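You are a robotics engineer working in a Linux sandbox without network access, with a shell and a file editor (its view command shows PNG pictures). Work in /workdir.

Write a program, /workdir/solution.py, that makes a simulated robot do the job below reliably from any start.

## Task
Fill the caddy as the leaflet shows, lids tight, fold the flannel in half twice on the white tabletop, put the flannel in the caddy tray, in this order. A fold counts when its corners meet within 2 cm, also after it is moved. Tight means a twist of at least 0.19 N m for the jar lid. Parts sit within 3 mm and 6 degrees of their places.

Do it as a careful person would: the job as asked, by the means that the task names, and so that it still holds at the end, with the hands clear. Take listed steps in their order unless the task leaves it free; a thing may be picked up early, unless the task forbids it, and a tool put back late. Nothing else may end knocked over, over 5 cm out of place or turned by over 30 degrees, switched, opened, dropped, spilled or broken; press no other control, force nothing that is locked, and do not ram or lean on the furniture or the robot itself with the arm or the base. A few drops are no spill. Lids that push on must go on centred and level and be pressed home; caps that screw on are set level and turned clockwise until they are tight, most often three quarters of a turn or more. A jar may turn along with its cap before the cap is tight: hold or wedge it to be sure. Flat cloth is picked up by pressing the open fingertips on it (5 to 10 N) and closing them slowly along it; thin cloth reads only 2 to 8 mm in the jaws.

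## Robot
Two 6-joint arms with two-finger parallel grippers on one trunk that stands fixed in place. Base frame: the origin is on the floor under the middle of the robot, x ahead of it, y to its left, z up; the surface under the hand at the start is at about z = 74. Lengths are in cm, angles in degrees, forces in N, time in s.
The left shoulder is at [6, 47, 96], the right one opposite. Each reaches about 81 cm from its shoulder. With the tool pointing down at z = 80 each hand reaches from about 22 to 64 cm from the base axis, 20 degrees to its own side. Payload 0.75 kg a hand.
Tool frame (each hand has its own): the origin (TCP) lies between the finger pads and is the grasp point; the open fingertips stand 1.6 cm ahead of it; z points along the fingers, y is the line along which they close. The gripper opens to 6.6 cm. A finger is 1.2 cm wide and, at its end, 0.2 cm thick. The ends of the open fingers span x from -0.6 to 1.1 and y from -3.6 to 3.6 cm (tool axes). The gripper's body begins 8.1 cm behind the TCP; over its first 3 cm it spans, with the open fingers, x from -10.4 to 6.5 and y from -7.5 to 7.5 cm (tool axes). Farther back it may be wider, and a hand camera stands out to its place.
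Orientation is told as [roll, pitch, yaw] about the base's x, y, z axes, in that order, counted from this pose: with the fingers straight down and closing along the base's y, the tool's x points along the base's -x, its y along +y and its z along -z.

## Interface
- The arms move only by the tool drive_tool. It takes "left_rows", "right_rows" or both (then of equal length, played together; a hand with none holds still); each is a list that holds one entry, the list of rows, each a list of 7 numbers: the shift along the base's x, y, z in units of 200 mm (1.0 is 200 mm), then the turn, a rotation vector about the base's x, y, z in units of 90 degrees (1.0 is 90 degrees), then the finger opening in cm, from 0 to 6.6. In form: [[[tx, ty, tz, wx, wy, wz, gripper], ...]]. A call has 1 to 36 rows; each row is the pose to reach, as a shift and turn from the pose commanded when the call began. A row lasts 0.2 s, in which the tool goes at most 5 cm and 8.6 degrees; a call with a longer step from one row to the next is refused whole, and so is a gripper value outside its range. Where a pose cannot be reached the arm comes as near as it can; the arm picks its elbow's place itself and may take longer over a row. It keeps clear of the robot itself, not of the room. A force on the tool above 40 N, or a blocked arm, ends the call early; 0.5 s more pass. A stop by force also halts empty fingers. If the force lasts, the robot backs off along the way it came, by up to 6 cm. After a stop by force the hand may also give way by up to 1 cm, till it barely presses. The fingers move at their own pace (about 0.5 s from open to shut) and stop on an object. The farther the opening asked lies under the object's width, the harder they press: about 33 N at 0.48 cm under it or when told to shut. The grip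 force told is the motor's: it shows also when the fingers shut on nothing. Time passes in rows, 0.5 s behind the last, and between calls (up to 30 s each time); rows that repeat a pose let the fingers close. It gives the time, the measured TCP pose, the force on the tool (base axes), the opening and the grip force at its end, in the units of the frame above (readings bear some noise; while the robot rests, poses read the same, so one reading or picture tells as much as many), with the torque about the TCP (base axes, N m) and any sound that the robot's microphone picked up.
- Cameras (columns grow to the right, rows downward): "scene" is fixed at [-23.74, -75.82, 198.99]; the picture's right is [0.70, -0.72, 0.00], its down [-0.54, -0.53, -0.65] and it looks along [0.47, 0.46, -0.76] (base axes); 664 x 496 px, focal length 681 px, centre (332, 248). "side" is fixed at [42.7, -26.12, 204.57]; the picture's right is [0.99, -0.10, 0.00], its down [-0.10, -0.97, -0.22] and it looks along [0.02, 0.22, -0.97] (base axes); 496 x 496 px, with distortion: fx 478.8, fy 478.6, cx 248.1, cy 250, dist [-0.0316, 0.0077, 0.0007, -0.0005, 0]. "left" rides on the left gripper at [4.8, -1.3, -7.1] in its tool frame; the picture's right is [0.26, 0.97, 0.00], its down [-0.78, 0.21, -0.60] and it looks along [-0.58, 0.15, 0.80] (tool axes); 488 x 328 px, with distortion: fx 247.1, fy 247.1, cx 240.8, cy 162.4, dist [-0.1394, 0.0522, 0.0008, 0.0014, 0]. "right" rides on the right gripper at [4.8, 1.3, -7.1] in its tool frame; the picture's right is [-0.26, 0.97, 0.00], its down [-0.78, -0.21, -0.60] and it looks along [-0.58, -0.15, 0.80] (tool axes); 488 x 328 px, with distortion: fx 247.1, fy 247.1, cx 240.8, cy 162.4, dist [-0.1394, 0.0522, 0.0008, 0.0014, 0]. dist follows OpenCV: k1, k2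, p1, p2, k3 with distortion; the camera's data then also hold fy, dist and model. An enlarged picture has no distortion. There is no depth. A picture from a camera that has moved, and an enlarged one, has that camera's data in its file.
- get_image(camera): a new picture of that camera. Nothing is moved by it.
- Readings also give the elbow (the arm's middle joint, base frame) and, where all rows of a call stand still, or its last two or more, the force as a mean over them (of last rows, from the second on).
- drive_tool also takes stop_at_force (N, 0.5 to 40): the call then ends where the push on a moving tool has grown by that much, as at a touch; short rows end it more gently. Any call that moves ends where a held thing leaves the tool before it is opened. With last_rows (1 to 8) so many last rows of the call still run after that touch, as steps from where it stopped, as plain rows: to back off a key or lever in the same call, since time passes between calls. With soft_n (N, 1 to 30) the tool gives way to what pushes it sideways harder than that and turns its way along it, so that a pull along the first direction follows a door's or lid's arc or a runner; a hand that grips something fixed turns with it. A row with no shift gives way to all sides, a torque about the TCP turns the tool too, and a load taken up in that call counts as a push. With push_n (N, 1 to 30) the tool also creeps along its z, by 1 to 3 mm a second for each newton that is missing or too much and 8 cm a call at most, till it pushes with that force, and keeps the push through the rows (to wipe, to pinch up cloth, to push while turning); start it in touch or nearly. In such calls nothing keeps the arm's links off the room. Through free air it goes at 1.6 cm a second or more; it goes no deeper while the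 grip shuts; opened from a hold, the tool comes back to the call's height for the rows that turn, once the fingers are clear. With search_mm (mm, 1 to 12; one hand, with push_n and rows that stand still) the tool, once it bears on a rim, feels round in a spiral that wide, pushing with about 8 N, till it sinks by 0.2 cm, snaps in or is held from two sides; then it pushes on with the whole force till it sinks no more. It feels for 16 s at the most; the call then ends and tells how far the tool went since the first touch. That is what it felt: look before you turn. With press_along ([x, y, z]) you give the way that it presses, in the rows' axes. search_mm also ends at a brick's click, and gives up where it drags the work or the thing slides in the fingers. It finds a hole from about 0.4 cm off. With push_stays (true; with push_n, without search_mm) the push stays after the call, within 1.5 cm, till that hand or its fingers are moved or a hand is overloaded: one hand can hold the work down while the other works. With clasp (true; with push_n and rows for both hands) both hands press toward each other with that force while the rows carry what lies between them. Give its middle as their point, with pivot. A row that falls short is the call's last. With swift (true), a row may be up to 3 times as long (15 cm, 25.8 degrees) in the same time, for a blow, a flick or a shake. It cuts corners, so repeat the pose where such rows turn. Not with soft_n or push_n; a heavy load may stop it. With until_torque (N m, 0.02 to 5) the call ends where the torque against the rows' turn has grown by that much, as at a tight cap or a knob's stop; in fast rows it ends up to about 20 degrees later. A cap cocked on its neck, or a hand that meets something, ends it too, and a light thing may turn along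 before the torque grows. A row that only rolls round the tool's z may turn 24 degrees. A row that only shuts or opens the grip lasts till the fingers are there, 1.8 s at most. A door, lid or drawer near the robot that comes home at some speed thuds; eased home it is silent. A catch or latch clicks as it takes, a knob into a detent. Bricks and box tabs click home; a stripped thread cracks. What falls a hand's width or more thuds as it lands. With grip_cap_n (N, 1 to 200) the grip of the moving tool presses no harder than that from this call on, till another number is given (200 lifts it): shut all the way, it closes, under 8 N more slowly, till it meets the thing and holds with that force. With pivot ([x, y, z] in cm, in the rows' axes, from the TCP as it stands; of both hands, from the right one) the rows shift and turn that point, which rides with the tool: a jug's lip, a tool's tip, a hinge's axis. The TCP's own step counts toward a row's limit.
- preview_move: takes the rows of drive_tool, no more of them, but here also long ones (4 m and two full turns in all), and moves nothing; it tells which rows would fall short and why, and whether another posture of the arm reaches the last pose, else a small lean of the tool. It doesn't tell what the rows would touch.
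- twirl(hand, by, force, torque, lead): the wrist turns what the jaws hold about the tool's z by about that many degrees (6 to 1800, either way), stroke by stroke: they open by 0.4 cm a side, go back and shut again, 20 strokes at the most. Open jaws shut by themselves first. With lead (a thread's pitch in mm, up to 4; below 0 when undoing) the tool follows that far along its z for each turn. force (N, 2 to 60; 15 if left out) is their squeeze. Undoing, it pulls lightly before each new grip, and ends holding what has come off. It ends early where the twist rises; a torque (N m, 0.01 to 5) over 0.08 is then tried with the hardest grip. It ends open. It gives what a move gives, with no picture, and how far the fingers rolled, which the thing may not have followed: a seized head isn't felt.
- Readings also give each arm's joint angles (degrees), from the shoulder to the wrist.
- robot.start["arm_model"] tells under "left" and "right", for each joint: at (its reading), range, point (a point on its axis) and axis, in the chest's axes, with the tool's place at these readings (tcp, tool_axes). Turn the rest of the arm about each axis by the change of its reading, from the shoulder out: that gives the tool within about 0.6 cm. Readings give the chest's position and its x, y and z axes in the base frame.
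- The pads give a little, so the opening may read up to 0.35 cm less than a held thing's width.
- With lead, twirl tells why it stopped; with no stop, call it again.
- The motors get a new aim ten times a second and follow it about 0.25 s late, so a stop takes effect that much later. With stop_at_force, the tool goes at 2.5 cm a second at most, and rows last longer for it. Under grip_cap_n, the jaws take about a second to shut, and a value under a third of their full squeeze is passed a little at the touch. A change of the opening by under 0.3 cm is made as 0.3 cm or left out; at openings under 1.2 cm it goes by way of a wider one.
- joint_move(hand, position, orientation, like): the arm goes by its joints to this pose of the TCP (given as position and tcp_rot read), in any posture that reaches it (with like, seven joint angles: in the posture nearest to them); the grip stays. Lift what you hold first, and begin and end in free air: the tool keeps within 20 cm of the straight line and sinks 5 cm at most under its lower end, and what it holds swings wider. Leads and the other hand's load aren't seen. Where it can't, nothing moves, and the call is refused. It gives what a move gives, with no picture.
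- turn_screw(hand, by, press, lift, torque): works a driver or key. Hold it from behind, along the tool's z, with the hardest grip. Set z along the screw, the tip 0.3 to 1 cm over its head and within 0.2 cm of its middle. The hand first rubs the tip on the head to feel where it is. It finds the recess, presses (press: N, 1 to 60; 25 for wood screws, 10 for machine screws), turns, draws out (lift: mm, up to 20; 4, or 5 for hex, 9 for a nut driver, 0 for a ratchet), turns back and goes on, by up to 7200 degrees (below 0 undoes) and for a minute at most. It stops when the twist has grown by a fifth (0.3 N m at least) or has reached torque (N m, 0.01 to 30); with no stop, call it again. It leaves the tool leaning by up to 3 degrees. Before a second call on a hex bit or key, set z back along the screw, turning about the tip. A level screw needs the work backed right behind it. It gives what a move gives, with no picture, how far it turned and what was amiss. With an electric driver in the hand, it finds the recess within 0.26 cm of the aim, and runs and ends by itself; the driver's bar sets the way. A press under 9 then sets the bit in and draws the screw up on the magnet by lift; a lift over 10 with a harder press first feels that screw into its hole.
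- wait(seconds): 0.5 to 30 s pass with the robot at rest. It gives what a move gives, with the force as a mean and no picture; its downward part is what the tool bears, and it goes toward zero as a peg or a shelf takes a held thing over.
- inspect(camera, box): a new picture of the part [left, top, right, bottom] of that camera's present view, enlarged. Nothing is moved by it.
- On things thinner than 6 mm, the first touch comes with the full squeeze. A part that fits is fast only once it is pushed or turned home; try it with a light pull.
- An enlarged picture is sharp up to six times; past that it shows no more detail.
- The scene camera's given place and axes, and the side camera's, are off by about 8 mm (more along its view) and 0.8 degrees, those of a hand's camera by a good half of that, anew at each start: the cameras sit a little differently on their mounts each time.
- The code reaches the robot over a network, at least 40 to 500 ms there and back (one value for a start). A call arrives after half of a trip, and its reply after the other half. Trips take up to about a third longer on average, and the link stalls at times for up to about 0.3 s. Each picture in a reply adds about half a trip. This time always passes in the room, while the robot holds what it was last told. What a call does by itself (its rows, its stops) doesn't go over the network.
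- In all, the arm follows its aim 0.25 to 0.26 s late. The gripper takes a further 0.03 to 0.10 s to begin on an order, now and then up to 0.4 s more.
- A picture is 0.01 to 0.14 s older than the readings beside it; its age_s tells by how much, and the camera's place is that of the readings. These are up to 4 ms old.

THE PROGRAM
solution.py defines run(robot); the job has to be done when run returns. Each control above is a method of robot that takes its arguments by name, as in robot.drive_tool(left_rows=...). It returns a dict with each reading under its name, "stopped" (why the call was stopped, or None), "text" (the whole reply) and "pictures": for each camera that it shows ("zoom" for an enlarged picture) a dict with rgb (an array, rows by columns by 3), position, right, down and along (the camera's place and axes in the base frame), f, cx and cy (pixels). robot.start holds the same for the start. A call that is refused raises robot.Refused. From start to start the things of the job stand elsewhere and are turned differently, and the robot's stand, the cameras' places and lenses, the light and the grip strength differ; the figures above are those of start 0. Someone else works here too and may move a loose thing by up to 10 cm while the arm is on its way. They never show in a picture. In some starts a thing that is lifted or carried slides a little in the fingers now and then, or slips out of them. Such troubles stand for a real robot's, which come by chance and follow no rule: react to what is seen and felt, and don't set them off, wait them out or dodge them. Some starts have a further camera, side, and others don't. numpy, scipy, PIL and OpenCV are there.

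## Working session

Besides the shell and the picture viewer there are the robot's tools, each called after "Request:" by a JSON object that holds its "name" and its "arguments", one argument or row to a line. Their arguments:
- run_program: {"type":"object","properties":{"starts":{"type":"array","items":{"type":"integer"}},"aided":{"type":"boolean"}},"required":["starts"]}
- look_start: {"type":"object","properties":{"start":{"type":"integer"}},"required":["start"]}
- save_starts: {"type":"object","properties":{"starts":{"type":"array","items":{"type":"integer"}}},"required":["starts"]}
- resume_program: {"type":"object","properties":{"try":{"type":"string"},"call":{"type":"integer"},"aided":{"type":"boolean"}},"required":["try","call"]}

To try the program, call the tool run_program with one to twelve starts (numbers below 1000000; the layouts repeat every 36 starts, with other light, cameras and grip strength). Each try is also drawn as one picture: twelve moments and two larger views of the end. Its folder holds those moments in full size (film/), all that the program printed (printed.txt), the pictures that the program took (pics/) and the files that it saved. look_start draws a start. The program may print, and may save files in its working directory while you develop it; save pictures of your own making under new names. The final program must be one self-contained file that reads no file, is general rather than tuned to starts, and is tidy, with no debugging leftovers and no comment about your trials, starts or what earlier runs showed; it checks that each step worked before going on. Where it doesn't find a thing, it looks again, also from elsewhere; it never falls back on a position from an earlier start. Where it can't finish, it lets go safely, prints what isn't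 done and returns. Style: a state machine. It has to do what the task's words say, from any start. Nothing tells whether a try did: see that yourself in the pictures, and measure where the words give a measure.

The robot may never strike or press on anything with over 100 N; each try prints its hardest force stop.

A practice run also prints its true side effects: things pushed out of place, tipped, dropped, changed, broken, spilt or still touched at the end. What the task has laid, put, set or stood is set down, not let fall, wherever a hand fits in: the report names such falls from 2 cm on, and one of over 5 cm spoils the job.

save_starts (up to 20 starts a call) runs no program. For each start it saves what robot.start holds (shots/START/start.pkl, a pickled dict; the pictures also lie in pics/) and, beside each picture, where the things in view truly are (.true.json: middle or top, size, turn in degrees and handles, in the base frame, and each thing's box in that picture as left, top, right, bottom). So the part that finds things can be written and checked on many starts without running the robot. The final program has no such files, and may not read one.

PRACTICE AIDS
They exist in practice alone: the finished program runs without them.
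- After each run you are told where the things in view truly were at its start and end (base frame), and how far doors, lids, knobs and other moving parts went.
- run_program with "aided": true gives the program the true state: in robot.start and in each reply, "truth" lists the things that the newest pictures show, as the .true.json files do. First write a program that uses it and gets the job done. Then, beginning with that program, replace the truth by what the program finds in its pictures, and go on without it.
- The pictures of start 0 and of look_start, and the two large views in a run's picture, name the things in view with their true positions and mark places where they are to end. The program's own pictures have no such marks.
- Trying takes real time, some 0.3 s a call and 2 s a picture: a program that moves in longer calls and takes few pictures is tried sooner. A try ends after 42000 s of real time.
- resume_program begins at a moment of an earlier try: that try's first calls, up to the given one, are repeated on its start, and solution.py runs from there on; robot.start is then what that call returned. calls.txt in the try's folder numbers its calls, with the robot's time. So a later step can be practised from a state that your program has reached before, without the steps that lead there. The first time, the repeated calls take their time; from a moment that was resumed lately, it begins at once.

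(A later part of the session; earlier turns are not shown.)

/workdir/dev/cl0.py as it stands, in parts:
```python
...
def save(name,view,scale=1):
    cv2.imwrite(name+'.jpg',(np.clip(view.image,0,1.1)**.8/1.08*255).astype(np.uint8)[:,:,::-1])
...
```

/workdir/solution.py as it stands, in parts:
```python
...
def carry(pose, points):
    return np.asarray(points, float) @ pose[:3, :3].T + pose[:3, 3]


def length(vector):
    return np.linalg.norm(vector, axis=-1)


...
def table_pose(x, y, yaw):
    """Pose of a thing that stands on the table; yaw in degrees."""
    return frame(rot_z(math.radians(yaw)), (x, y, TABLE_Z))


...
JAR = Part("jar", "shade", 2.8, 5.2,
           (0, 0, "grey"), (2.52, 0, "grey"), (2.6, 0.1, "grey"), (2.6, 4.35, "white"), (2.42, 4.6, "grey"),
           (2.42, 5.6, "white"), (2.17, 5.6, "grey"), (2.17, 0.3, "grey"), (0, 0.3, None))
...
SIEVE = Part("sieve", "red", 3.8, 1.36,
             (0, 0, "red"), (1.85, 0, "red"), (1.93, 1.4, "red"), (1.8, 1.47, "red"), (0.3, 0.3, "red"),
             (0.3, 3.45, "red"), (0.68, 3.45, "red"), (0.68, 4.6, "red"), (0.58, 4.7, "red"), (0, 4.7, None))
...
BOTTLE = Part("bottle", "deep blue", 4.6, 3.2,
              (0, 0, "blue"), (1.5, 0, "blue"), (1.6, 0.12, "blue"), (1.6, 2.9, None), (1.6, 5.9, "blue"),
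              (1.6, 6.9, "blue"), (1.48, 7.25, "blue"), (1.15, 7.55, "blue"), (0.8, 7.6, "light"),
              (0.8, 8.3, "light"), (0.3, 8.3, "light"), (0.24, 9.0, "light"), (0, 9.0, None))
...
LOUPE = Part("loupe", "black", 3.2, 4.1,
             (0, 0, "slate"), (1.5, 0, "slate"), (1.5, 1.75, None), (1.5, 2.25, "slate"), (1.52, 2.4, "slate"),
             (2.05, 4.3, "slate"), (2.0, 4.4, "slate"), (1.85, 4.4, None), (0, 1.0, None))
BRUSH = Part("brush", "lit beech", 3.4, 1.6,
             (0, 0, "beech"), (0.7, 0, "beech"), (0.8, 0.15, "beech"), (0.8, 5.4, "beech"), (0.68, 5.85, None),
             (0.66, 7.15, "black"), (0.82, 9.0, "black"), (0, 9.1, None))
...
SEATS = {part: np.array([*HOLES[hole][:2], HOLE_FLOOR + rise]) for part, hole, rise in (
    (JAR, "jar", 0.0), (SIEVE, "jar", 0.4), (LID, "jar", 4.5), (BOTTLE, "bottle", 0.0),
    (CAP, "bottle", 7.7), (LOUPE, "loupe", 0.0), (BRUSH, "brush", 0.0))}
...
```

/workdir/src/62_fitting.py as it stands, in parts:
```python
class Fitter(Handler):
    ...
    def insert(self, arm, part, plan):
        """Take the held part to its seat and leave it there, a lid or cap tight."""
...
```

Request:
{"name": "run_program", "arguments": {
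  "starts": [10154,10129,10130,10131,10132,10133,10134,10135,10136,10137,10138,10139]
}}

```text
start 10154: the program ran to its end; ended at 1063 s after 621 calls; force stops 0; side effects: none; picture: runs/210_start10154/film.png
truly, at the start (base frame, cm): caddy middle [49.0, -27.3, 75.5], turned -7.0 degrees; soaking jar middle [29.2, 21.6, 76.8], turned -34.0 degrees; ring sieve middle [51.7, 45.2, 76.3], turned 97.0 degrees; silver wash bottle middle [38.8, 37.7, 78.5], turned 160.0 degrees; eye loupe middle [31.7, 42.3, 76.2], turned -136.0 degrees; ring brush middle [40.4, 31.9, 78.5], turned -93.0 degrees; jar lid middle [54.3, 36.7, 74.7], turned -100.0 degrees; bottle cap middle [44.9, 23.1, 75.0], turned 52.0 degrees; flannel middle [45.9, 6.4, 74.2], its own corners [[29.5, 19.3, 74.4], [32.6, -9.2, 74.2], [62.1, -6.4, 74.1], [59.3, 22.1, 74.1]], 97% lying open; white tabletop top [56.2, 7.5, 74.0], turned -90.0 degrees; caddy tray top [49.6, -22.8, 74.8], turned -7.0 degrees
truly, at the end (base frame, cm): caddy middle [48.9, -27.3, 75.5], turned -8.0 degrees; soaking jar middle [41.2, -36.4, 77.6], turned 102.0 degrees; ring sieve middle [41.3, -36.4, 77.5], turned 82.0 degrees; silver wash bottle middle [48.1, -39.4, 79.3], turned 67.0 degrees; eye loupe middle [54.7, -40.2, 77.0], turned -131.0 degrees; ring brush middle [51.9, -34.8, 79.3], turned 87.0 degrees; jar lid middle [41.2, -36.4, 80.0], turned 132.0 degrees; bottle cap middle [48.1, -39.4, 83.4], turned -43.0 degrees; flannel middle [49.3, -23.4, 75.2], its own corners [[44.0, -15.1, 75.0], [44.2, -14.9, 75.6], [43.6, -15.7, 75.2], [43.4, -15.2, 75.0]], 27% lying open; white tabletop top [56.2, 7.5, 74.0], turned -90.0 degrees; caddy tray top [49.5, -22.8, 74.8], turned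 -8.0 degrees; leaflet middle [75.7, -15.6, 87.3], turned -90.0 degrees
done

start 10129: the program ran to its end; ended at 1219 s after 610 calls; force stops 0; side effects: none; picture: runs/210_start10129/film.png
truly, at the start (base frame, cm): caddy middle [45.5, -25.8, 75.5], turned 95.0 degrees; soaking jar middle [28.3, 6.7, 76.8], turned 172.0 degrees; ring sieve middle [31.4, 43.4, 76.3], turned -8.0 degrees; silver wash bottle middle [33.2, 36.8, 78.5], turned 70.0 degrees; eye loupe middle [44.3, 30.1, 76.2], turned -42.0 degrees; ring brush middle [30.8, 31.2, 78.5], turned -62.0 degrees; jar lid middle [32.1, 51.1, 74.7], turned -139.0 degrees; bottle cap middle [47.9, 37.6, 75.0], turned -164.0 degrees; flannel middle [50.6, 4.7, 74.2], its own corners [[34.6, 17.9, 74.1], [37.1, -10.8, 74.3], [65.8, -8.6, 75.6], [64.3, 20.2, 74.1]], 96% lying open; white tabletop top [56.2, 7.5, 74.0], turned -90.0 degrees; caddy tray top [40.9, -26.1, 74.8], turned 95.0 degrees; supply carton middle [80.5, 47.0, 79.0], turned -87.0 degrees
truly, at the end (base frame, cm): caddy middle [45.5, -25.8, 75.5], turned 95.0 degrees; soaking jar middle [55.9, -31.3, 77.6], turned 102.0 degrees; ring sieve middle [56.0, -31.4, 77.5], turned -152.0 degrees; silver wash bottle middle [57.3, -24.0, 79.3], turned -48.0 degrees; eye loupe middle [56.9, -17.5, 77.0], turned 161.0 degrees; ring brush middle [52.1, -21.3, 79.3], turned -150.0 degrees; jar lid middle [55.9, -31.3, 80.0], turned -67.0 degrees; bottle cap middle [57.3, -24.0, 83.4], turned 125.0 degrees; flannel middle [41.4, -26.4, 75.2], its own corners [[34.6, -33.4, 74.9], [34.7, -33.6, 75.6], [35.2, -33.9, 75.3], [34.5, -33.5, 75.1]], 26% lying open; white tabletop top [56.2, 7.5, 74.0], turned -90.0 degrees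; caddy tray top [40.9, -26.1, 74.8], turned 95.0 degrees
seat: the loupe is not where it was
done

start 10130: the program ran to its end; ended at 1392 s after 682 calls; force stops 0; side effects: none; picture: runs/210_start10130/film.png
truly, at the start (base frame, cm): caddy middle [39.5, -23.8, 75.5], turned 174.0 degrees; soaking jar middle [23.0, 31.6, 76.8], turned 161.0 degrees; ring sieve middle [39.6, 33.9, 76.3], turned -44.0 degrees; silver wash bottle middle [34.7, 41.0, 78.5], turned -141.0 degrees; eye loupe middle [46.8, 48.8, 76.2], turned -111.0 degrees; ring brush middle [41.1, 44.5, 78.5], turned -77.0 degrees; jar lid middle [26.5, 46.4, 74.7], turned 137.0 degrees; bottle cap middle [22.4, 11.1, 75.0], turned -45.0 degrees; flannel middle [41.9, 11.6, 74.2], its own corners [[25.8, 24.5, 74.1], [28.5, -3.8, 74.3], [58.0, -1.4, 74.1], [55.5, 27.1, 74.1]], 97% lying open; white tabletop top [51.2, 12.5, 74.0], turned -90.0 degrees; caddy tray top [39.0, -28.4, 74.8], turned 174.0 degrees; leaflet middle [71.5, 4.2, 87.3], turned -88.0 degrees
truly, at the end (base frame, cm): caddy middle [39.5, -23.8, 75.5], turned 174.0 degrees; soaking jar middle [46.7, -14.5, 77.6], turned -110.0 degrees; ring sieve middle [46.6, -14.5, 77.5], turned 51.0 degrees; silver wash bottle middle [39.9, -11.8, 79.3], turned -161.0 degrees; eye loupe middle [33.3, -11.1, 77.0], turned -123.0 degrees; ring brush middle [36.2, -16.4, 79.3], turned -104.0 degrees; jar lid middle [46.7, -14.5, 80.0], turned -171.0 degrees; bottle cap middle [39.9, -11.8, 83.4], turned 25.0 degrees; flannel middle [39.5, -27.6, 75.3], its own corners [[45.7, -35.6, 74.9], [43.8, -36.2, 75.3], [45.0, -35.4, 75.2], [45.6, -35.6, 75.1]], 26% lying open; white tabletop top [51.2, 12.5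, 74.0], turned -90.0 degrees; caddy tray top [39.0, -28.4, 74.8], turned 174.0 degrees
seat: the jar has swung in the fingers
done

start 10131: the program ran to its end; ended at 993 s after 605 calls; force stops 0; side effects: none; picture: runs/210_start10131/film.png
truly, at the start (base frame, cm): caddy middle [40.8, -27.4, 75.5], turned 94.0 degrees; soaking jar middle [53.3, 26.9, 76.8], turned -82.0 degrees; ring sieve middle [28.7, 30.4, 76.3], turned -65.0 degrees; silver wash bottle middle [30.9, -2.3, 78.5], turned 114.0 degrees; eye loupe middle [49.2, 48.7, 76.2], turned 84.0 degrees; ring brush middle [50.5, 43.9, 78.5], turned -67.0 degrees; jar lid middle [35.7, 48.7, 74.7], turned 28.0 degrees; bottle cap middle [43.0, 26.5, 75.0], turned 8.0 degrees; flannel middle [48.2, 4.5, 74.2], its own corners [[31.9, 17.2, 74.1], [34.9, -11.2, 74.3], [64.5, -8.3, 74.1], [61.6, 20.2, 74.1]], 96% lying open; white tabletop top [56.2, 7.5, 74.0], turned -90.0 degrees; caddy tray top [36.3, -27.7, 74.8], turned 94.0 degrees; leaflet middle [76.6, -5.4, 87.3], turned -90.0 degrees
truly, at the end (base frame, cm): caddy middle [40.9, -27.4, 75.5], turned 94.0 degrees; soaking jar middle [51.2, -33.1, 77.6], turned 62.0 degrees; ring sieve middle [51.2, -33.0, 77.5], turned -26.0 degrees; silver wash bottle middle [52.8, -25.8, 79.3], turned 123.0 degrees; eye loupe middle [52.4, -19.2, 77.0], turned -67.0 degrees; ring brush middle [47.6, -22.9, 79.3], turned 164.0 degrees; jar lid middle [51.2, -33.1, 80.0], turned -161.0 degrees; bottle cap middle [52.8, -25.8, 83.4], turned -11.0 degrees; flannel middle [36.9, -27.5, 75.2], its own corners [[30.1, -34.4, 74.9], [30.4, -35.0, 75.5], [30.6, -35.0, 75.3], [30.3, -35.0, 74.9]], 26% lying open; white tabletop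 top [56.2, 7.5, 74.0], turned -90.0 degrees; caddy tray top [36.3, -27.7, 74.8], turned 94.0 degrees
done

start 10132: the program ran to its end; ended at 1338 s after 681 calls; force stops 0; side effects: none; picture: runs/210_start10132/film.png
truly, at the start (base frame, cm): caddy middle [51.3, -32.4, 75.5], turned -94.0 degrees; soaking jar middle [38.0, 27.4, 76.8], turned -116.0 degrees; ring sieve middle [43.7, 44.2, 76.3], turned -139.0 degrees; silver wash bottle middle [29.2, 22.9, 78.5], turned -161.0 degrees; eye loupe middle [49.2, 34.4, 76.2], turned -169.0 degrees; ring brush middle [33.6, 37.5, 78.5], turned -94.0 degrees; jar lid middle [28.6, 29.8, 74.7], turned 79.0 degrees; bottle cap middle [33.9, 53.4, 75.0], turned 145.0 degrees; flannel middle [48.2, 4.5, 74.2], its own corners [[31.9, 17.2, 74.1], [34.9, -11.2, 74.3], [64.5, -8.3, 74.1], [61.6, 20.2, 74.1]], 96% lying open; white tabletop top [56.2, 7.5, 74.0], turned -90.0 degrees; caddy tray top [55.9, -32.8, 74.8], turned -94.0 degrees
truly, at the end (base frame, cm): caddy middle [51.3, -32.4, 75.5], turned -94.0 degrees; soaking jar middle [41.8, -25.3, 77.6], turned 153.0 degrees; ring sieve middle [41.7, -25.3, 77.5], turned 102.0 degrees; silver wash bottle middle [39.4, -32.4, 79.3], turned 150.0 degrees; eye loupe middle [38.8, -39.0, 77.0], turned 119.0 degrees; ring brush middle [44.1, -35.9, 79.3], turned -87.0 degrees; jar lid middle [41.8, -25.3, 80.0], turned -150.0 degrees; bottle cap middle [39.4, -32.4, 83.4], turned 51.0 degrees; flannel middle [56.7, -32.7, 75.3], its own corners [[49.1, -38.4, 74.9], [48.6, -39.0, 75.6], [49.1, -39.3, 75.2], [49.1, -38.6, 75.1]], 26% lying open; white tabletop top [56.2, 7.5, 74.0], turned -90.0 degrees; caddy tray top [55.9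, -32.8, 74.8], turned -94.0 degrees; leaflet middle [78.1, -8.0, 87.3], turned -90.0 degrees
seat: the jar has swung in the fingers
hand_over: the sieve is not where it was
done

start 10133: the program ran to its end; ended at 1080 s after 648 calls; force stops 0; side effects: none; picture: runs/210_start10133/film.png
truly, at the start (base frame, cm): caddy middle [46.0, -31.0, 75.5], turned -77.0 degrees; soaking jar middle [61.1, 40.4, 76.8], turned 134.0 degrees; ring sieve middle [56.3, 22.7, 76.3], turned 109.0 degrees; silver wash bottle middle [36.4, 49.0, 78.5], turned 91.0 degrees; eye loupe middle [43.2, 35.5, 76.2], turned -102.0 degrees; ring brush middle [37.1, 38.1, 78.5], turned -125.0 degrees; jar lid middle [30.2, 21.7, 74.7], turned 19.0 degrees; bottle cap middle [31.8, 35.5, 75.0], turned -167.0 degrees; flannel middle [50.7, 4.0, 74.2], its own corners [[34.2, 16.3, 74.1], [37.8, -12.0, 74.3], [67.4, -8.5, 74.4], [63.7, 20.0, 74.1]], 97% lying open; white tabletop top [56.2, 7.5, 74.0], turned -90.0 degrees; caddy tray top [50.4, -30.0, 74.8], turned -77.0 degrees
truly, at the end (base frame, cm): caddy middle [46.0, -31.0, 75.5], turned -77.0 degrees; soaking jar middle [34.7, -27.0, 77.6], turned 143.0 degrees; ring sieve middle [34.8, -27.0, 77.5], turned 62.0 degrees; silver wash bottle middle [34.4, -34.5, 79.3], turned 11.0 degrees; eye loupe middle [35.9, -41.0, 77.0], turned -160.0 degrees; ring brush middle [40.0, -36.5, 79.3], turned -100.0 degrees; jar lid middle [34.7, -27.0, 80.0], turned -152.0 degrees; bottle cap middle [34.4, -34.5, 83.4], turned 28.0 degrees; flannel middle [50.7, -30.3, 75.2], its own corners [[45.2, -38.2, 74.9], [45.2, -38.4, 75.6], [45.5, -38.4, 75.3], [45.0, -38.7, 75.1]], 26% lying open; white tabletop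 top [56.2, 7.5, 74.0], turned -90.0 degrees; caddy tray top [50.4, -30.0, 74.8], turned -77.0 degrees
hand_over: stopped in row 13 (left hand): the held thing left the tool; the commanded pose is now the measured one
done

start 10134: the program ran to its end; ended at 981 s after 577 calls; force stops 0; side effects: none; picture: runs/210_start10134/film.png
truly, at the start (base frame, cm): caddy middle [44.5, -30.5, 75.5], turned -67.0 degrees; soaking jar middle [37.9, 36.3, 76.8], turned -117.0 degrees; ring sieve middle [50.6, 37.3, 76.3], turned 74.0 degrees; silver wash bottle middle [57.1, 29.5, 78.5], turned 10.0 degrees; eye loupe middle [28.6, 10.4, 76.2], turned 101.0 degrees; ring brush middle [38.5, 45.5, 78.5], turned -67.0 degrees; jar lid middle [28.3, 46.5, 74.7], turned -106.0 degrees; bottle cap middle [35.1, 51.2, 75.0], turned -34.0 degrees; flannel middle [50.1, 4.4, 74.2], its own corners [[33.8, 17.2, 74.1], [36.9, -11.3, 74.3], [66.0, -8.5, 75.0], [63.4, 20.1, 74.1]], 97% lying open; white tabletop top [56.2, 7.5, 74.0], turned -90.0 degrees; caddy tray top [48.8, -28.8, 74.8], turned -67.0 degrees
truly, at the end (base frame, cm): caddy middle [44.6, -30.5, 75.5], turned -68.0 degrees; soaking jar middle [32.8, -28.4, 77.6], turned -143.0 degrees; ring sieve middle [32.8, -28.5, 77.5], turned 10.0 degrees; silver wash bottle middle [33.9, -35.8, 79.3], turned -6.0 degrees; eye loupe middle [36.4, -41.9, 77.0], turned 102.0 degrees; ring brush middle [39.6, -36.8, 79.3], turned -44.0 degrees; jar lid middle [32.8, -28.4, 80.0], turned 8.0 degrees; bottle cap middle [33.9, -35.8, 83.4], turned -139.0 degrees; flannel middle [49.1, -29.0, 75.2], its own corners [[44.5, -37.6, 74.9], [44.8, -37.9, 75.5], [45.0, -37.8, 75.2], [44.8, -38.1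, 75.0]], 26% lying open; white tabletop top [56.2, 7.5, 74.0], turned -90.0 degrees; caddy tray top [48.8, -28.7, 74.8], turned -68.0 degrees; leaflet middle [75.4, -5.9, 87.3], turned -88.0 degrees
done

start 10135: the program ran to its end; ended at 1072 s after 623 calls; force stops 0; side effects: none; picture: runs/210_start10135/film.png
truly, at the start (base frame, cm): caddy middle [42.9, -26.8, 75.5], turned 72.0 degrees; soaking jar middle [46.1, 28.6, 76.8], turned 1.0 degrees; ring sieve middle [42.8, 37.4, 76.3], turned -128.0 degrees; silver wash bottle middle [37.6, 22.7, 78.5], turned 158.0 degrees; eye loupe middle [47.1, 54.6, 76.2], turned -9.0 degrees; ring brush middle [49.8, 47.4, 78.5], turned -78.0 degrees; jar lid middle [33.1, 42.3, 74.7], turned -77.0 degrees; bottle cap middle [27.5, 23.8, 75.0], turned 15.0 degrees; flannel middle [47.4, 6.7, 74.2], its own corners [[30.4, 18.4, 74.1], [35.1, -9.8, 74.3], [64.4, -5.1, 74.1], [59.8, 23.2, 74.1]], 97% lying open; white tabletop top [56.2, 7.5, 74.0], turned -90.0 degrees; caddy tray top [38.5, -25.3, 74.8], turned 72.0 degrees
truly, at the end (base frame, cm): caddy middle [42.9, -26.8, 75.5], turned 72.0 degrees; soaking jar middle [50.4, -35.9, 77.6], turned -45.0 degrees; ring sieve middle [50.3, -35.8, 77.5], turned 154.0 degrees; silver wash bottle middle [54.6, -29.7, 79.3], turned 112.0 degrees; eye loupe middle [56.6, -23.4, 77.0], turned -143.0 degrees; ring brush middle [50.8, -25.1, 79.3], turned 129.0 degrees; jar lid middle [50.4, -35.9, 80.0], turned 76.0 degrees; bottle cap middle [54.6, -29.7, 83.4], turned -50.0 degrees; flannel middle [38.9, -25.9, 75.2], its own corners [[29.9, -28.9, 74.9], [29.5, -28.9, 75.6], [29.6, -29.0, 75.3], [29.4, -29.1, 75.1]], 26% lying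 open; white tabletop top [56.2, 7.5, 74.0], turned -90.0 degrees; caddy tray top [38.5, -25.3, 74.8], turned 72.0 degrees
hand_over: the sieve is not where it was
done

start 10136: the program ran to its end; ended at 1006 s after 565 calls; force stops 1, the hardest at 45 N; side effects: none; picture: runs/210_start10136/film.png
truly, at the start (base frame, cm): caddy middle [38.1, -32.7, 75.5], turned -70.0 degrees; soaking jar middle [22.0, -1.2, 76.8], turned 49.0 degrees; ring sieve middle [48.7, 48.6, 76.3], turned -50.0 degrees; silver wash bottle middle [37.4, 53.2, 78.5], turned 144.0 degrees; eye loupe middle [44.5, 36.2, 76.2], turned -50.0 degrees; ring brush middle [32.3, 47.7, 78.5], turned -55.0 degrees; jar lid middle [24.7, 30.0, 74.7], turned 173.0 degrees; bottle cap middle [21.8, 7.6, 75.0], turned -155.0 degrees; flannel middle [44.4, 8.5, 74.2], its own corners [[28.7, 22.0, 74.1], [30.4, -6.5, 74.3], [60.1, -5.1, 74.1], [58.5, 23.6, 74.1]], 97% lying open; white tabletop top [51.2, 7.5, 74.0], turned -90.0 degrees; caddy tray top [42.5, -31.1, 74.8], turned -70.0 degrees
truly, at the end (base frame, cm): caddy middle [38.2, -32.6, 75.5], turned -70.0 degrees; soaking jar middle [26.5, -29.9, 77.6], turned 149.0 degrees; ring sieve middle [26.5, -29.9, 77.5], turned 80.0 degrees; silver wash bottle middle [27.2, -37.5, 79.3], turned 49.0 degrees; eye loupe middle [29.5, -43.6, 77.0], turned -100.0 degrees; ring brush middle [32.9, -38.8, 79.3], turned -173.0 degrees; jar lid middle [26.5, -29.9, 80.0], turned -177.0 degrees; bottle cap middle [27.2, -37.5, 83.4], turned 46.0 degrees; flannel middle [42.4, -30.9, 75.2], its own corners [[37.6, -39.3, 74.9], [37.6, -39.8, 75.6], [37.9, -39.6, 75.2], [37.9, -39.7, 74.9]], 26% lying open; white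 tabletop top [51.2, 7.5, 74.0], turned -90.0 degrees; caddy tray top [42.5, -31.1, 74.8], turned -70.0 degrees
secure: stopped in row 7 (right hand): the force on the tool passed its limit at 45 N (the readings are from after the stop); the commanded pose is now the measured one
done

start 10137: the program ran to its end; ended at 987 s after 582 calls; force stops 0; side effects: none; picture: runs/210_start10137/film.png
truly, at the start (base frame, cm): caddy middle [39.7, -29.6, 75.5], turned 15.0 degrees; soaking jar middle [31.7, 21.8, 76.8], turned 30.0 degrees; ring sieve middle [27.0, 7.2, 76.3], turned -28.0 degrees; silver wash bottle middle [39.2, 30.1, 78.5], turned 151.0 degrees; eye loupe middle [56.8, 28.0, 76.2], turned 35.0 degrees; ring brush middle [43.5, 36.0, 78.5], turned -54.0 degrees; jar lid middle [35.2, 38.6, 74.7], turned 11.0 degrees; bottle cap middle [48.3, 28.7, 75.0], turned 127.0 degrees; flannel middle [48.2, 4.5, 74.2], its own corners [[31.9, 17.2, 74.1], [34.9, -11.2, 74.3], [64.5, -8.3, 74.1], [61.6, 20.2, 74.1]], 96% lying open; white tabletop top [56.2, 7.5, 74.0], turned -90.0 degrees; caddy tray top [38.6, -25.2, 74.8], turned 15.0 degrees
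truly, at the end (base frame, cm): caddy middle [39.7, -29.6, 75.5], turned 15.0 degrees; soaking jar middle [36.0, -40.9, 77.6], turned -164.0 degrees; ring sieve middle [36.0, -40.9, 77.5], turned 158.0 degrees; silver wash bottle middle [43.6, -41.0, 79.3], turned 22.0 degrees; eye loupe middle [50.0, -39.4, 77.0], turned -158.0 degrees; ring brush middle [45.3, -35.4, 79.3], turned 117.0 degrees; jar lid middle [36.0, -40.9, 80.0], turned -37.0 degrees; bottle cap middle [43.6, -41.0, 83.4], turned 154.0 degrees; flannel middle [38.6, -25.3, 75.2], its own corners [[46.8, -31.0, 74.9], [46.8, -30.5, 75.6], [46.9, -30.1, 75.2], [47.2, -30.8, 75.0]], 26% lying open; white tabletop top [56.2, 7.5, 74.0], turned -90.0 degrees; caddy tray top [38.6, -25.2, 74.8], turned 15.0 degrees
hand_over: the cap is not where it was
done

start 10138: the program ran to its end; ended at 1105 s after 596 calls; force stops 0; side effects: none; picture: runs/210_start10138/film.png
truly, at the start (base frame, cm): caddy middle [39.9, -27.0, 75.5], turned 110.0 degrees; soaking jar middle [36.4, 55.4, 76.8], turned 158.0 degrees; ring sieve middle [34.0, 30.6, 76.3], turned -14.0 degrees; silver wash bottle middle [23.8, 21.4, 78.5], turned -2.0 degrees; eye loupe middle [53.1, 37.9, 76.2], turned -1.0 degrees; ring brush middle [38.7, 38.2, 78.5], turned -99.0 degrees; jar lid middle [34.2, 44.4, 74.7], turned -96.0 degrees; bottle cap middle [33.0, 37.0, 75.0], turned -108.0 degrees; flannel middle [45.4, 9.7, 74.2], its own corners [[28.8, 22.0, 74.1], [32.6, -6.3, 74.3], [62.0, -2.7, 74.1], [58.3, 25.8, 74.1]], 97% lying open; white tabletop top [51.2, 12.5, 74.0], turned -90.0 degrees; caddy tray top [35.6, -28.5, 74.8], turned 110.0 degrees
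truly, at the end (base frame, cm): caddy middle [39.9, -27.0, 75.5], turned 110.0 degrees; soaking jar middle [51.4, -29.6, 77.6], turned -127.0 degrees; ring sieve middle [51.3, -29.4, 77.5], turned 9.0 degrees; silver wash bottle middle [51.0, -22.2, 79.3], turned -64.0 degrees; eye loupe middle [48.7, -15.9, 77.0], turned -147.0 degrees; ring brush middle [45.1, -20.9, 79.3], turned 164.0 degrees; jar lid middle [51.4, -29.6, 80.0], turned 117.0 degrees; bottle cap middle [51.0, -22.2, 83.4], turned 114.0 degrees; flannel middle [36.5, -28.8, 75.2], its own corners [[31.2, -37.5, 74.9], [31.9, -37.3, 75.6], [32.3, -37.3, 75.2], [31.4, -37.8, 75.0]], 27% lying open; white tabletop top [51.2, 12.5, 74.0], turned -90.0 degrees; caddy tray top [35.6, -28.5, 74.8], turned 110.0 degrees
done

start 10139: the program ran to its end; ended at 1129 s after 585 calls; force stops 0; side effects: none; picture: runs/210_start10139/film.png
truly, at the start (base frame, cm): caddy middle [40.3, -25.1, 75.5], turned -88.0 degrees; soaking jar middle [28.9, 2.8, 76.8], turned 64.0 degrees; ring sieve middle [38.7, 31.3, 76.3], turned 133.0 degrees; silver wash bottle middle [55.7, 54.5, 78.5], turned 117.0 degrees; eye loupe middle [42.4, 47.9, 76.2], turned 176.0 degrees; ring brush middle [27.4, 40.9, 78.5], turned -87.0 degrees; jar lid middle [33.7, 47.4, 74.7], turned 44.0 degrees; bottle cap middle [39.1, 40.4, 75.0], turned -102.0 degrees; flannel middle [48.2, 4.5, 74.2], its own corners [[31.9, 17.2, 74.1], [34.9, -11.2, 74.3], [64.5, -8.3, 74.1], [61.6, 20.2, 74.1]], 96% lying open; white tabletop top [56.2, 7.5, 74.0], turned -90.0 degrees; caddy tray top [44.9, -25.0, 74.8], turned -88.0 degrees
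truly, at the end (base frame, cm): caddy middle [40.3, -25.1, 75.5], turned -88.0 degrees; soaking jar middle [30.0, -19.0, 77.6], turned 108.0 degrees; ring sieve middle [30.2, -19.1, 77.5], turned 135.0 degrees; silver wash bottle middle [28.3, -26.2, 79.3], turned 18.0 degrees; eye loupe middle [28.5, -32.9, 77.0], turned 89.0 degrees; ring brush middle [33.4, -29.3, 79.3], turned -84.0 degrees; jar lid middle [30.0, -19.0, 80.0], turned -120.0 degrees; bottle cap middle [28.3, -26.2, 83.4], turned -152.0 degrees; flannel middle [45.6, -25.3, 75.2], its own corners [[38.5, -31.8, 74.9], [37.6, -31.3, 75.6], [38.2, -32.0, 75.2], [38.5, -32.1, 75.1]], 27% lying open; white tabletop top [56.2, 7.5, 74.0], turned -90.0 degrees; caddy tray top [44.9, -25.0, 74.8], turned -88.0 degrees
done
```

```bash
cd /workdir; cmp solution.py runs/210_start10130/solution.py && cp solution.py keep/final_210.py && cp -r src keep/src_210; ls keep; cat > dev/tq63.py <<'Q'
import sys,numpy as np
sys.path.insert(0,'/workdir/keep')
from final_210 import *
D={10154:([48.9,-27.3,-8],[41.2,-36.4,41.3,-36.4,48.1,-39.4,54.7,-40.2,51.9,-34.8],[[44.0,-15.1,75.0],[44.2,-14.9,75.6],[43.6,-15.7,75.2],[43.4,-15.2,75.0]]),
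10129:([45.5,-25.8,95],[55.9,-31.3,56.0,-31.4,57.3,-24.0,56.9,-17.5,52.1,-21.3],[[34.6,-33.4,74.9],[34.7,-33.6,75.6],[35.2,-33.9,75.3],[34.5,-33.5,75.1]]),
10130:([39.5,-23.8,174],[46.7,-14.5,46.6,-14.5,39.9,-11.8,33.3,-11.1,36.2,-16.4],[[45.7,-35.6,74.9],[43.8,-36.2,75.3],[45.0,-35.4,75.2],[45.6,-35.6,75.1]]),
10131:([40.9,-27.4,94],[51.2,-33.1,51.2,-33.0,52.8,-25.8,52.4,-19.2,47.6,-22.9],[[30.1,-34.4,74.9],[30.4,-35.0,75.5],[30.6,-35.0,75.3],[30.3,-35.0,74.9]]),
10132:([51.3,-32.4,-94],[41.8,-25.3,41.7,-25.3,39.4,-32.4,38.8,-39.0,44.1,-35.9],[[49.1,-38.4,74.9],[48.6,-39.0,75.6],[49.1,-39.3,75.2],[49.1,-38.6,75.1]]),
10133:([46,-31,-77],[34.7,-27.0,34.8,-27.0,34.4,-34.5,35.9,-41.0,40.0,-36.5],[[45.2,-38.2,74.9],[45.2,-38.4,75.6],[45.5,-38.4,75.3],[45.0,-38.7,75.1]]),
10134:([44.6,-30.5,-68],[32.8,-28.4,32.8,-28.5,33.9,-35.8,36.4,-41.9,39.6,-36.8],[[44.5,-37.6,74.9],[44.8,-37.9,75.5],[45.0,-37.8,75.2],[44.8,-38.1,75.0]]),
10135:([42.9,-26.8,72],[50.4,-35.9,50.3,-35.8,54.6,-29.7,56.6,-23.4,50.8,-25.1],[[29.9,-28.9,74.9],[29.5,-28.9,75.6],[29.6,-29.0,75.3],[29.4,-29.1,75.1]]),
10136:([38.2,-32.6,-70],[26.5,-29.9,26.5,-29.9,27.2,-37.5,29.5,-43.6,32.9,-38.8],[[37.6,-39.3,74.9],[37.6,-39.8,75.6],[37.9,-39.6,75.2],[37.9,-39.7,74.9]]),
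10137:([39.7,-29.6,15],[36.0,-40.9,36.0,-40.9,43.6,-41.0,50.0,-39.4,45.3,-35.4],[[46.8,-31.0,74.9],[46.8,-30.5,75.6],[46.9,-30.1,75.2],[47.2,-30.8,75.0]]),
10138:([39.9,-27,110],[51.4,-29.6,51.3,-29.4,51.0,-22.2,48.7,-15.9,45.1,-20.9],[[31.2,-37.5,74.9],[31.9,-37.3,75.6],[32.3,-37.3,75.2],[31.4,-37.8,75.0]]),
10139:([40.3,-25.1,-88],[30.0,-19.0,30.2,-19.1,28.3,-26.2,28.5,-32.9,33.4,-29.3],[[38.5,-31.8,74.9],[37.6,-31.3,75.6],[38.2,-32.0,75.2],[38.5,-32.1,75.1]])}
for s,(c,p,C) in D.items():
    C=np.array(C); e=length(carry(table_pose(*c),np.array([SEATS[k] for k in (JAR,SIEVE,BOTTLE,LOUPE,BRUSH)]))[:,:2]-np.reshape(p,(5,2)))
    print(s,'off seat',e.round(2),'corners 3D %.2f flat %.2f'%(length(C[:,None]-C).max(),length((C[:,None]-C)[...,:2]).max()))
Q
python3 dev/tq63.py; sed -n '/def tighten_lid/,$p' src/62_fitting.py | grep -v '#dbg'; for s in 10130 10133 10136; do ls runs/210_start$s/pics | grep png | tail -12 | tr '\n' ' '; echo; done
```

```text
final_194.py
final_207.py
final_210.py
src_194
src_207
src_210
10154 off seat [0.09 0.16 0.13 0.14 0.02] corners 3D 1.08 flat 1.00
10129 off seat [0.12 0.1  0.09 0.15 0.1 ] corners 3D 0.88 flat 0.81
10130 off seat [0.21 0.31 0.06 0.1  0.06] corners 3D 2.03 flat 1.99
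10131 off seat [0.12 0.15 0.04 0.05 0.02] corners 3D 0.90 flat 0.78
10132 off seat [0.03 0.07 0.13 0.06 0.06] corners 3D 1.05 flat 0.90
10133 off seat [0.12 0.02 0.09 0.12 0.08] corners 3D 0.73 flat 0.58
10134 off seat [0.16 0.23 0.14 0.16 0.03] corners 3D 0.73 flat 0.58
10135 off seat [0.08 0.22 0.06 0.07 0.06] corners 3D 0.81 flat 0.54
10136 off seat [0.16 0.16 0.04 0.07 0.1 ] corners 3D 0.86 flat 0.50
10137 off seat [0.11 0.11 0.03 0.13 0.11] corners 3D 0.95 flat 0.91
10138 off seat [0.09 0.27 0.11 0.07 0.05] corners 3D 1.16 flat 1.12
10139 off seat [0.1  0.13 0.12 0.07 0.06] corners 3D 1.30 flat 1.20
    def tighten_lid(self):
        """Screw the lid down. The fingers' push holds the jar, and in the end wedges it against the side of its hole.

        The wedging strokes are short: both fingertips bear only while the push goes across the line between them.
        The twist counts from what the wrist feels while the lid still runs freely.
        """
        for stroke in range(6):
            twists = self.turn_lid(-160, 13)
            if self.idle_twist is None:
                self.idle_twist = np.median(twists[:8])
            best = np.mean(twists[-4:]) - self.idle_twist
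            if stroke and best > self.TIGHT / 3:
                break
        else:
            raise Trouble("the lid does not get tight")
        while self.wedges and best < 1.6 * self.TIGHT:
            wedge, *self.wedges = self.wedges
            best = max(best, np.mean(sorted(self.turn_lid(-135, 3, wedge))[-2:]) - self.idle_twist)
        if best < self.TIGHT:
            print(f"the lid is as tight as the fingers get it, yet its twist reads only {best:.2f} N m")

    def press_cap(self):
        """Press the cap home with the shut fingertips."""
        rig, arm = self.rig, self.rig.right
        self.scout.travel(arm, shifted(self.on_top, 1.5 * UP), self.on_top[2, 3] + 1.5, grip=0.0, pace=1.5)
        rig.settle(arm, shifted(self.on_top, 0.8 * UP), TIP[2], 0.1, 3)
        rig.press(arm, shifted(self.on_top, -0.2 * UP), 12.0)
        push = 28.0
        for _ in range(8):
            push = self.bear(arm, self.on_top, push, 35.0)
            if arm.force[2] > 31.0:
                return rig.move(arm, shifted(self.on_top, 3.0 * UP), pace=1.0)
        raise Trouble("the cap could not be pressed firmly")

    def shows_seated(self, view, part):
        seat = carry(self.refit_caddy(copy.deepcopy(view), part), SEATS[part])
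        hidden = 3.4 if part is SIEVE else CADDY_TOP - SEATS[part][2]
        fit = max((fit_model([view], lambda *seen: part.edges(*seen, hidden),
                             lambda v: frame(None, seat) @ nudge([*v, 0.0]), [0.3, 0.3, 0.4, 2.0, 2.0], reaches)
                   for reaches in ((10, 6, 4, 3, 2), (4, 3, 2))), key=merit)
        off = fit.pose[:3, 3] - seat
        return (fit.support > 0.3 and length(off[:2]) < 0.4 and length(fit.values[3:]) < 5.0
                and off[2] < (0.25 if part in (LID, CAP) else 0.45))

    def is_seated(self, part):
        """Look whether the part sits where it belongs: from just above it and, in doubt, from other sides."""
        arm, high = self.rig.right, at_height(self.on_top[:3, 3], Scout.TRAVEL_Z)
        others = [frame(rot_z(angle) @ self.on_top[:3, :3], high) for angle in np.radians([-50, 50, 100, -100])]
        for pose in [shifted(self.on_top, 2.7 * UP)] + [pose for pose in others
                                                        if arm.reaches(pose, 20) and self.bench.room_gap(pose) > 0]:
            self.scout.travel(arm, pose, pose[2, 3], Arm.OPEN)
            if self.shows_seated(self.eyes.look(arm.side), part):
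                return True
        return False
677_right.png 679_right.png 681_right.png 686_right.png 689_right.png 697_left.png 708_left.png 711_right.png 713_right.png 731_right.png 739_right.png 741_right.png 
620_left.png 622_left.png 647_right.png 653_right.png 656_right.png 663_left.png 673_left.png 675_right.png 677_right.png 692_right.png 700_right.png 702_right.png 
539_left.png 541_left.png 543_left.png 569_right.png 574_right.png 577_right.png 585_left.png 587_right.png 589_right.png 608_right.png 615_right.png 617_right.png 
```

View /workdir/runs/210_start10136/film.png

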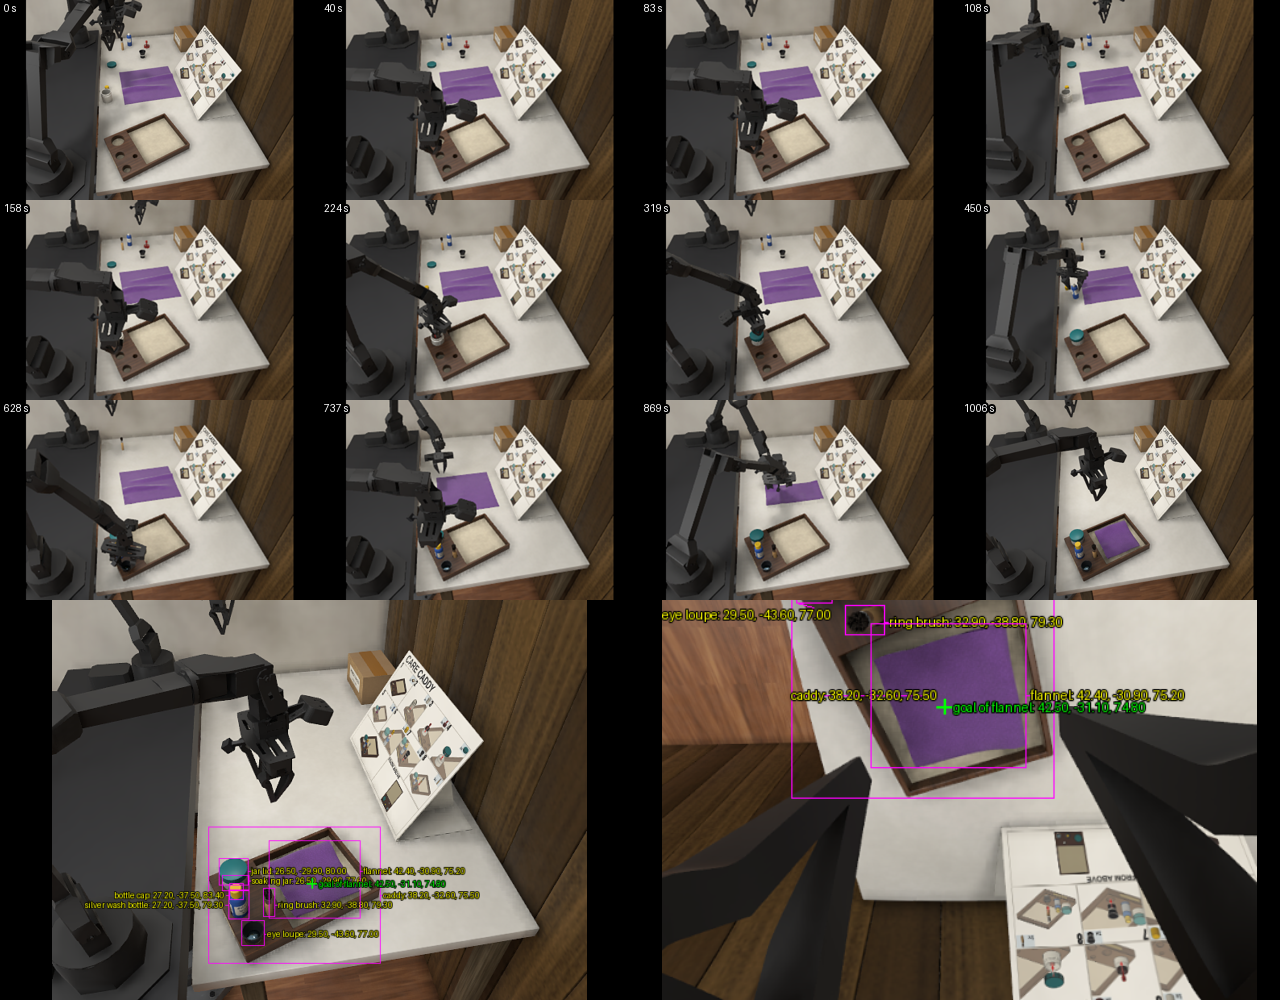

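View /workdir/runs/210_start10133/film.png

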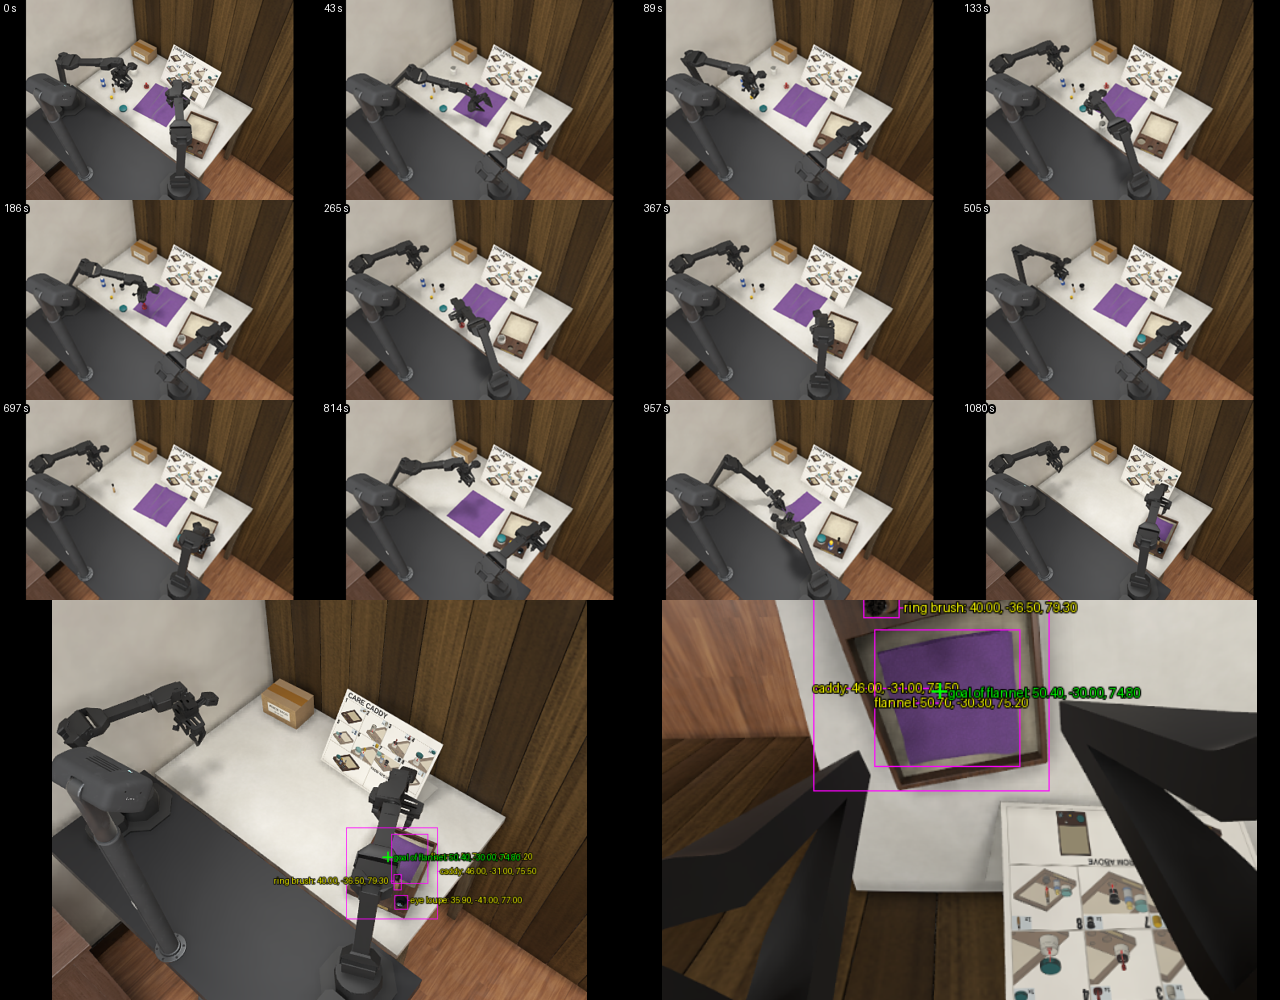

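```bash
cd /workdir; python3 - <<'Q'
from PIL import Image
import numpy as np
R='runs/210_start10130/pics/'
W=Image.new('RGB',(1800,1000))
for i,n in enumerate(['697_left','708_left','713_right','731_right','739_right','741_right']):
    im=Image.open(R+n+'.png').convert('RGB'); a=np.asarray(im).astype(float)
    m=(a[...,2]>1.35*a[...,1])&(a[...,0]>1.15*a[...,1])&(a[...,2]>70); ys,xs=np.nonzero(m)
    b=(max(np.percentile(xs,.2)-20,0),max(np.percentile(ys,.2)-20,0),np.percentile(xs,99.8)+20,np.percentile(ys,99.8)+20)
    im=im.crop(tuple(map(int,b))); s=min(600/im.width,500/im.height); im=im.resize((int(im.width*s),int(im.height*s)),Image.LANCZOS)
    W.paste(Image.fromarray(np.clip((np.asarray(im).astype(float)-40)*1.7,0,255).astype(np.uint8)),(600*(i%3),500*(i//3)))
W.save('view/z10130.png')
Q
echo 10133; grep -E "get_image|inspect" runs/210_start10133/calls.txt | awk '$2>165&&$2<275{printf "%s(%s) ",$1,$2}'; echo; ls runs/210_start10133/pics | grep png | sed -n 30,75p | tr '\n' ' '; echo; echo 10136; awk '$2>300&&$2<570{printf "%s%s ",$2,($3=="drive_tool"?"":"*")}' runs/210_start10136/calls.txt; echo; sed -n '/def turn_lid/,/def tighten_lid/p;/def bear/,/return/p' src/62_fitting.py | grep -v '#dbg'
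```

```text
10133
100(169.2) 102(171.3) 110(179.9) 117(194.3) 119(197.4) 122(204.5) 124(208.4) 126(210.2) 128(213.3) 130(216.3) 132(219.2) 134(223.7) 143(233.7) 145(236.9) 153(251.1) 155(256.1) 164(265.4) 166(269.8) 168(271.2) 
079_left.png 082_left.png 092_right.png 094_zoom.png 103_right.png 106_right.png 108_right.png 118_right.png 122_left.png 124_zoom.png 133_left.png 141_right.png 144_right.png 147_left.png 150_left.png 152_left.png 154_left.png 156_zoom.png 158_left.png 161_zoom.png 170_left.png 173_left.png 182_right.png 184_zoom.png 194_right.png 196_right.png 198_right.png 211_right.png 214_left.png 216_zoom.png 224_left.png 226_left.png 235_right.png 237_zoom.png 247_right.png 249_right.png 251_right.png 351_right.png 353_left.png 356_zoom.png 364_left.png 366_left.png 374_right.png 376_zoom.png 386_right.png 388_right.png 
10136
300.3* 301.9* 303.3* 304.6* 306.1* 307.5* 313.6* 318.9* 320.1* 321.4* 323.4* 324.7* 326.0* 327.4* 328.9* 330.4* 331.8* 333.3* 334.8* 336.0* 337.5* 339.0* 340.4* 342.1* 343.6* 345.0* 346.1* 352.1* 357.4* 358.7* 359.9* 362.0* 363.3* 364.5* 366.2* 367.7* 369.1* 370.6* 372.3* 373.6* 374.9* 375.9* 381.0* 382.2* 383.5* 385.6* 386.9* 388.1* 389.4* 391.1* 392.6* 393.8* 394.9* 398.4* 398.5* 400.4* 400.6* 404.1* 406.4* 406.5* 407.7* 409.6* 410.8* 412.3* 413.5* 415.2* 416.5* 417.8* 418.0* 424.9* 425.1* 426.6* 428.3* 429.6* 431.4* 433.5* 437.2* 440.9* 441.0* 444.4* 444.5* 445.7* 447.6* 448.9* 450.2* 451.5* 453.2* 454.4* 455.7* 455.9* 460.9* 461.0* 463.2* 463.3* 464.6* 465.9* 467.2* 468.4* 470.3* 472.0* 473.3* 474.9* 477.1* 478.1* 478.3* 482.0* 482.2* 490.1* 490.2* 491.4* 492.7* 493.9* 495.7* 497.0* 498.2* 498.4* 506.0* 506.2* 507.6* 507.8* 509.0* 510.3* 511.6* 512.8* 514.7* 516.7* 518.0* 519.7* 521.1* 522.4* 523.6* 526.0* 527.5* 528.7* 529.8* 532.1*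 533.2* 534.4* 536.5* 537.8* 539.0* 540.3* 541.8* 542.8* 543.0* 544.8* 545.0* 546.9* 547.0* 548.2* 549.3* 550.5* 552.2* 553.5* 554.7* 554.9* 560.1* 560.2* 561.7* 564.0* 565.3* 566.8* 568.3* 
    def bear(self, arm, pose, push, wanted, roll=0.0, sideways=0.0):
        """Bear down in line with the pose, rolling the wrist; returns the push that comes nearer the wanted force."""
    def turn_lid(self, wrist, steps, wedge=0.0):
        """A clockwise stroke from that wrist angle, with the fingertips bearing on the lid, sideways by wedge.

        It ends early where the twist is far beyond tight or the fingertips wander off; returns the twists felt.
        """
        rig, arm, sideways, twists = self.rig, self.rig.right, 1.5 * wedge, []
        aside = toward(arm.bearing(self.on_top[:3, 3]) + math.pi / 2)
        begin = arm.pose_at(np.append(arm.joints_for(self.on_top)[:5], math.radians(wrist)))
        self.scout.travel(arm, shifted(begin, 1.5 * UP), begin[2, 3] + 1.5, grip=4.1)
        rig.settle(arm, shifted(begin, 1.0 * UP), TIP[2], 0.08, 3)
        rig.press(arm, begin, 10.0)
        self.lid_push *= 0.9
        self.bear(arm, begin, 0.7 * self.lid_push, 29.0)
        for roll in [0.0] * (2 if wedge else 1) + [self.ROLL] * steps:
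            self.lid_push = self.bear(arm, begin, self.lid_push, 29.0, roll, sideways)
            sideways = np.clip(sideways + 0.8 * (wedge + arm.force @ aside), 0.0, 3.0 * wedge)
            if roll:
                twists.append(-arm.moment @ arm.pose[:3, 2])
                wandered = length((arm.place - begin[:3, 3])[:2]) > (0.4 if arm.force[2] > 32.0 else 0.7)
                if wandered or sum(twists[-3:]) / 3 > 2.1 * self.TIGHT:
                    break
        rig.move(arm, shifted(arm.pose, 1.2 * UP), pace=1.0)
        return twists

    def tighten_lid(self):
```

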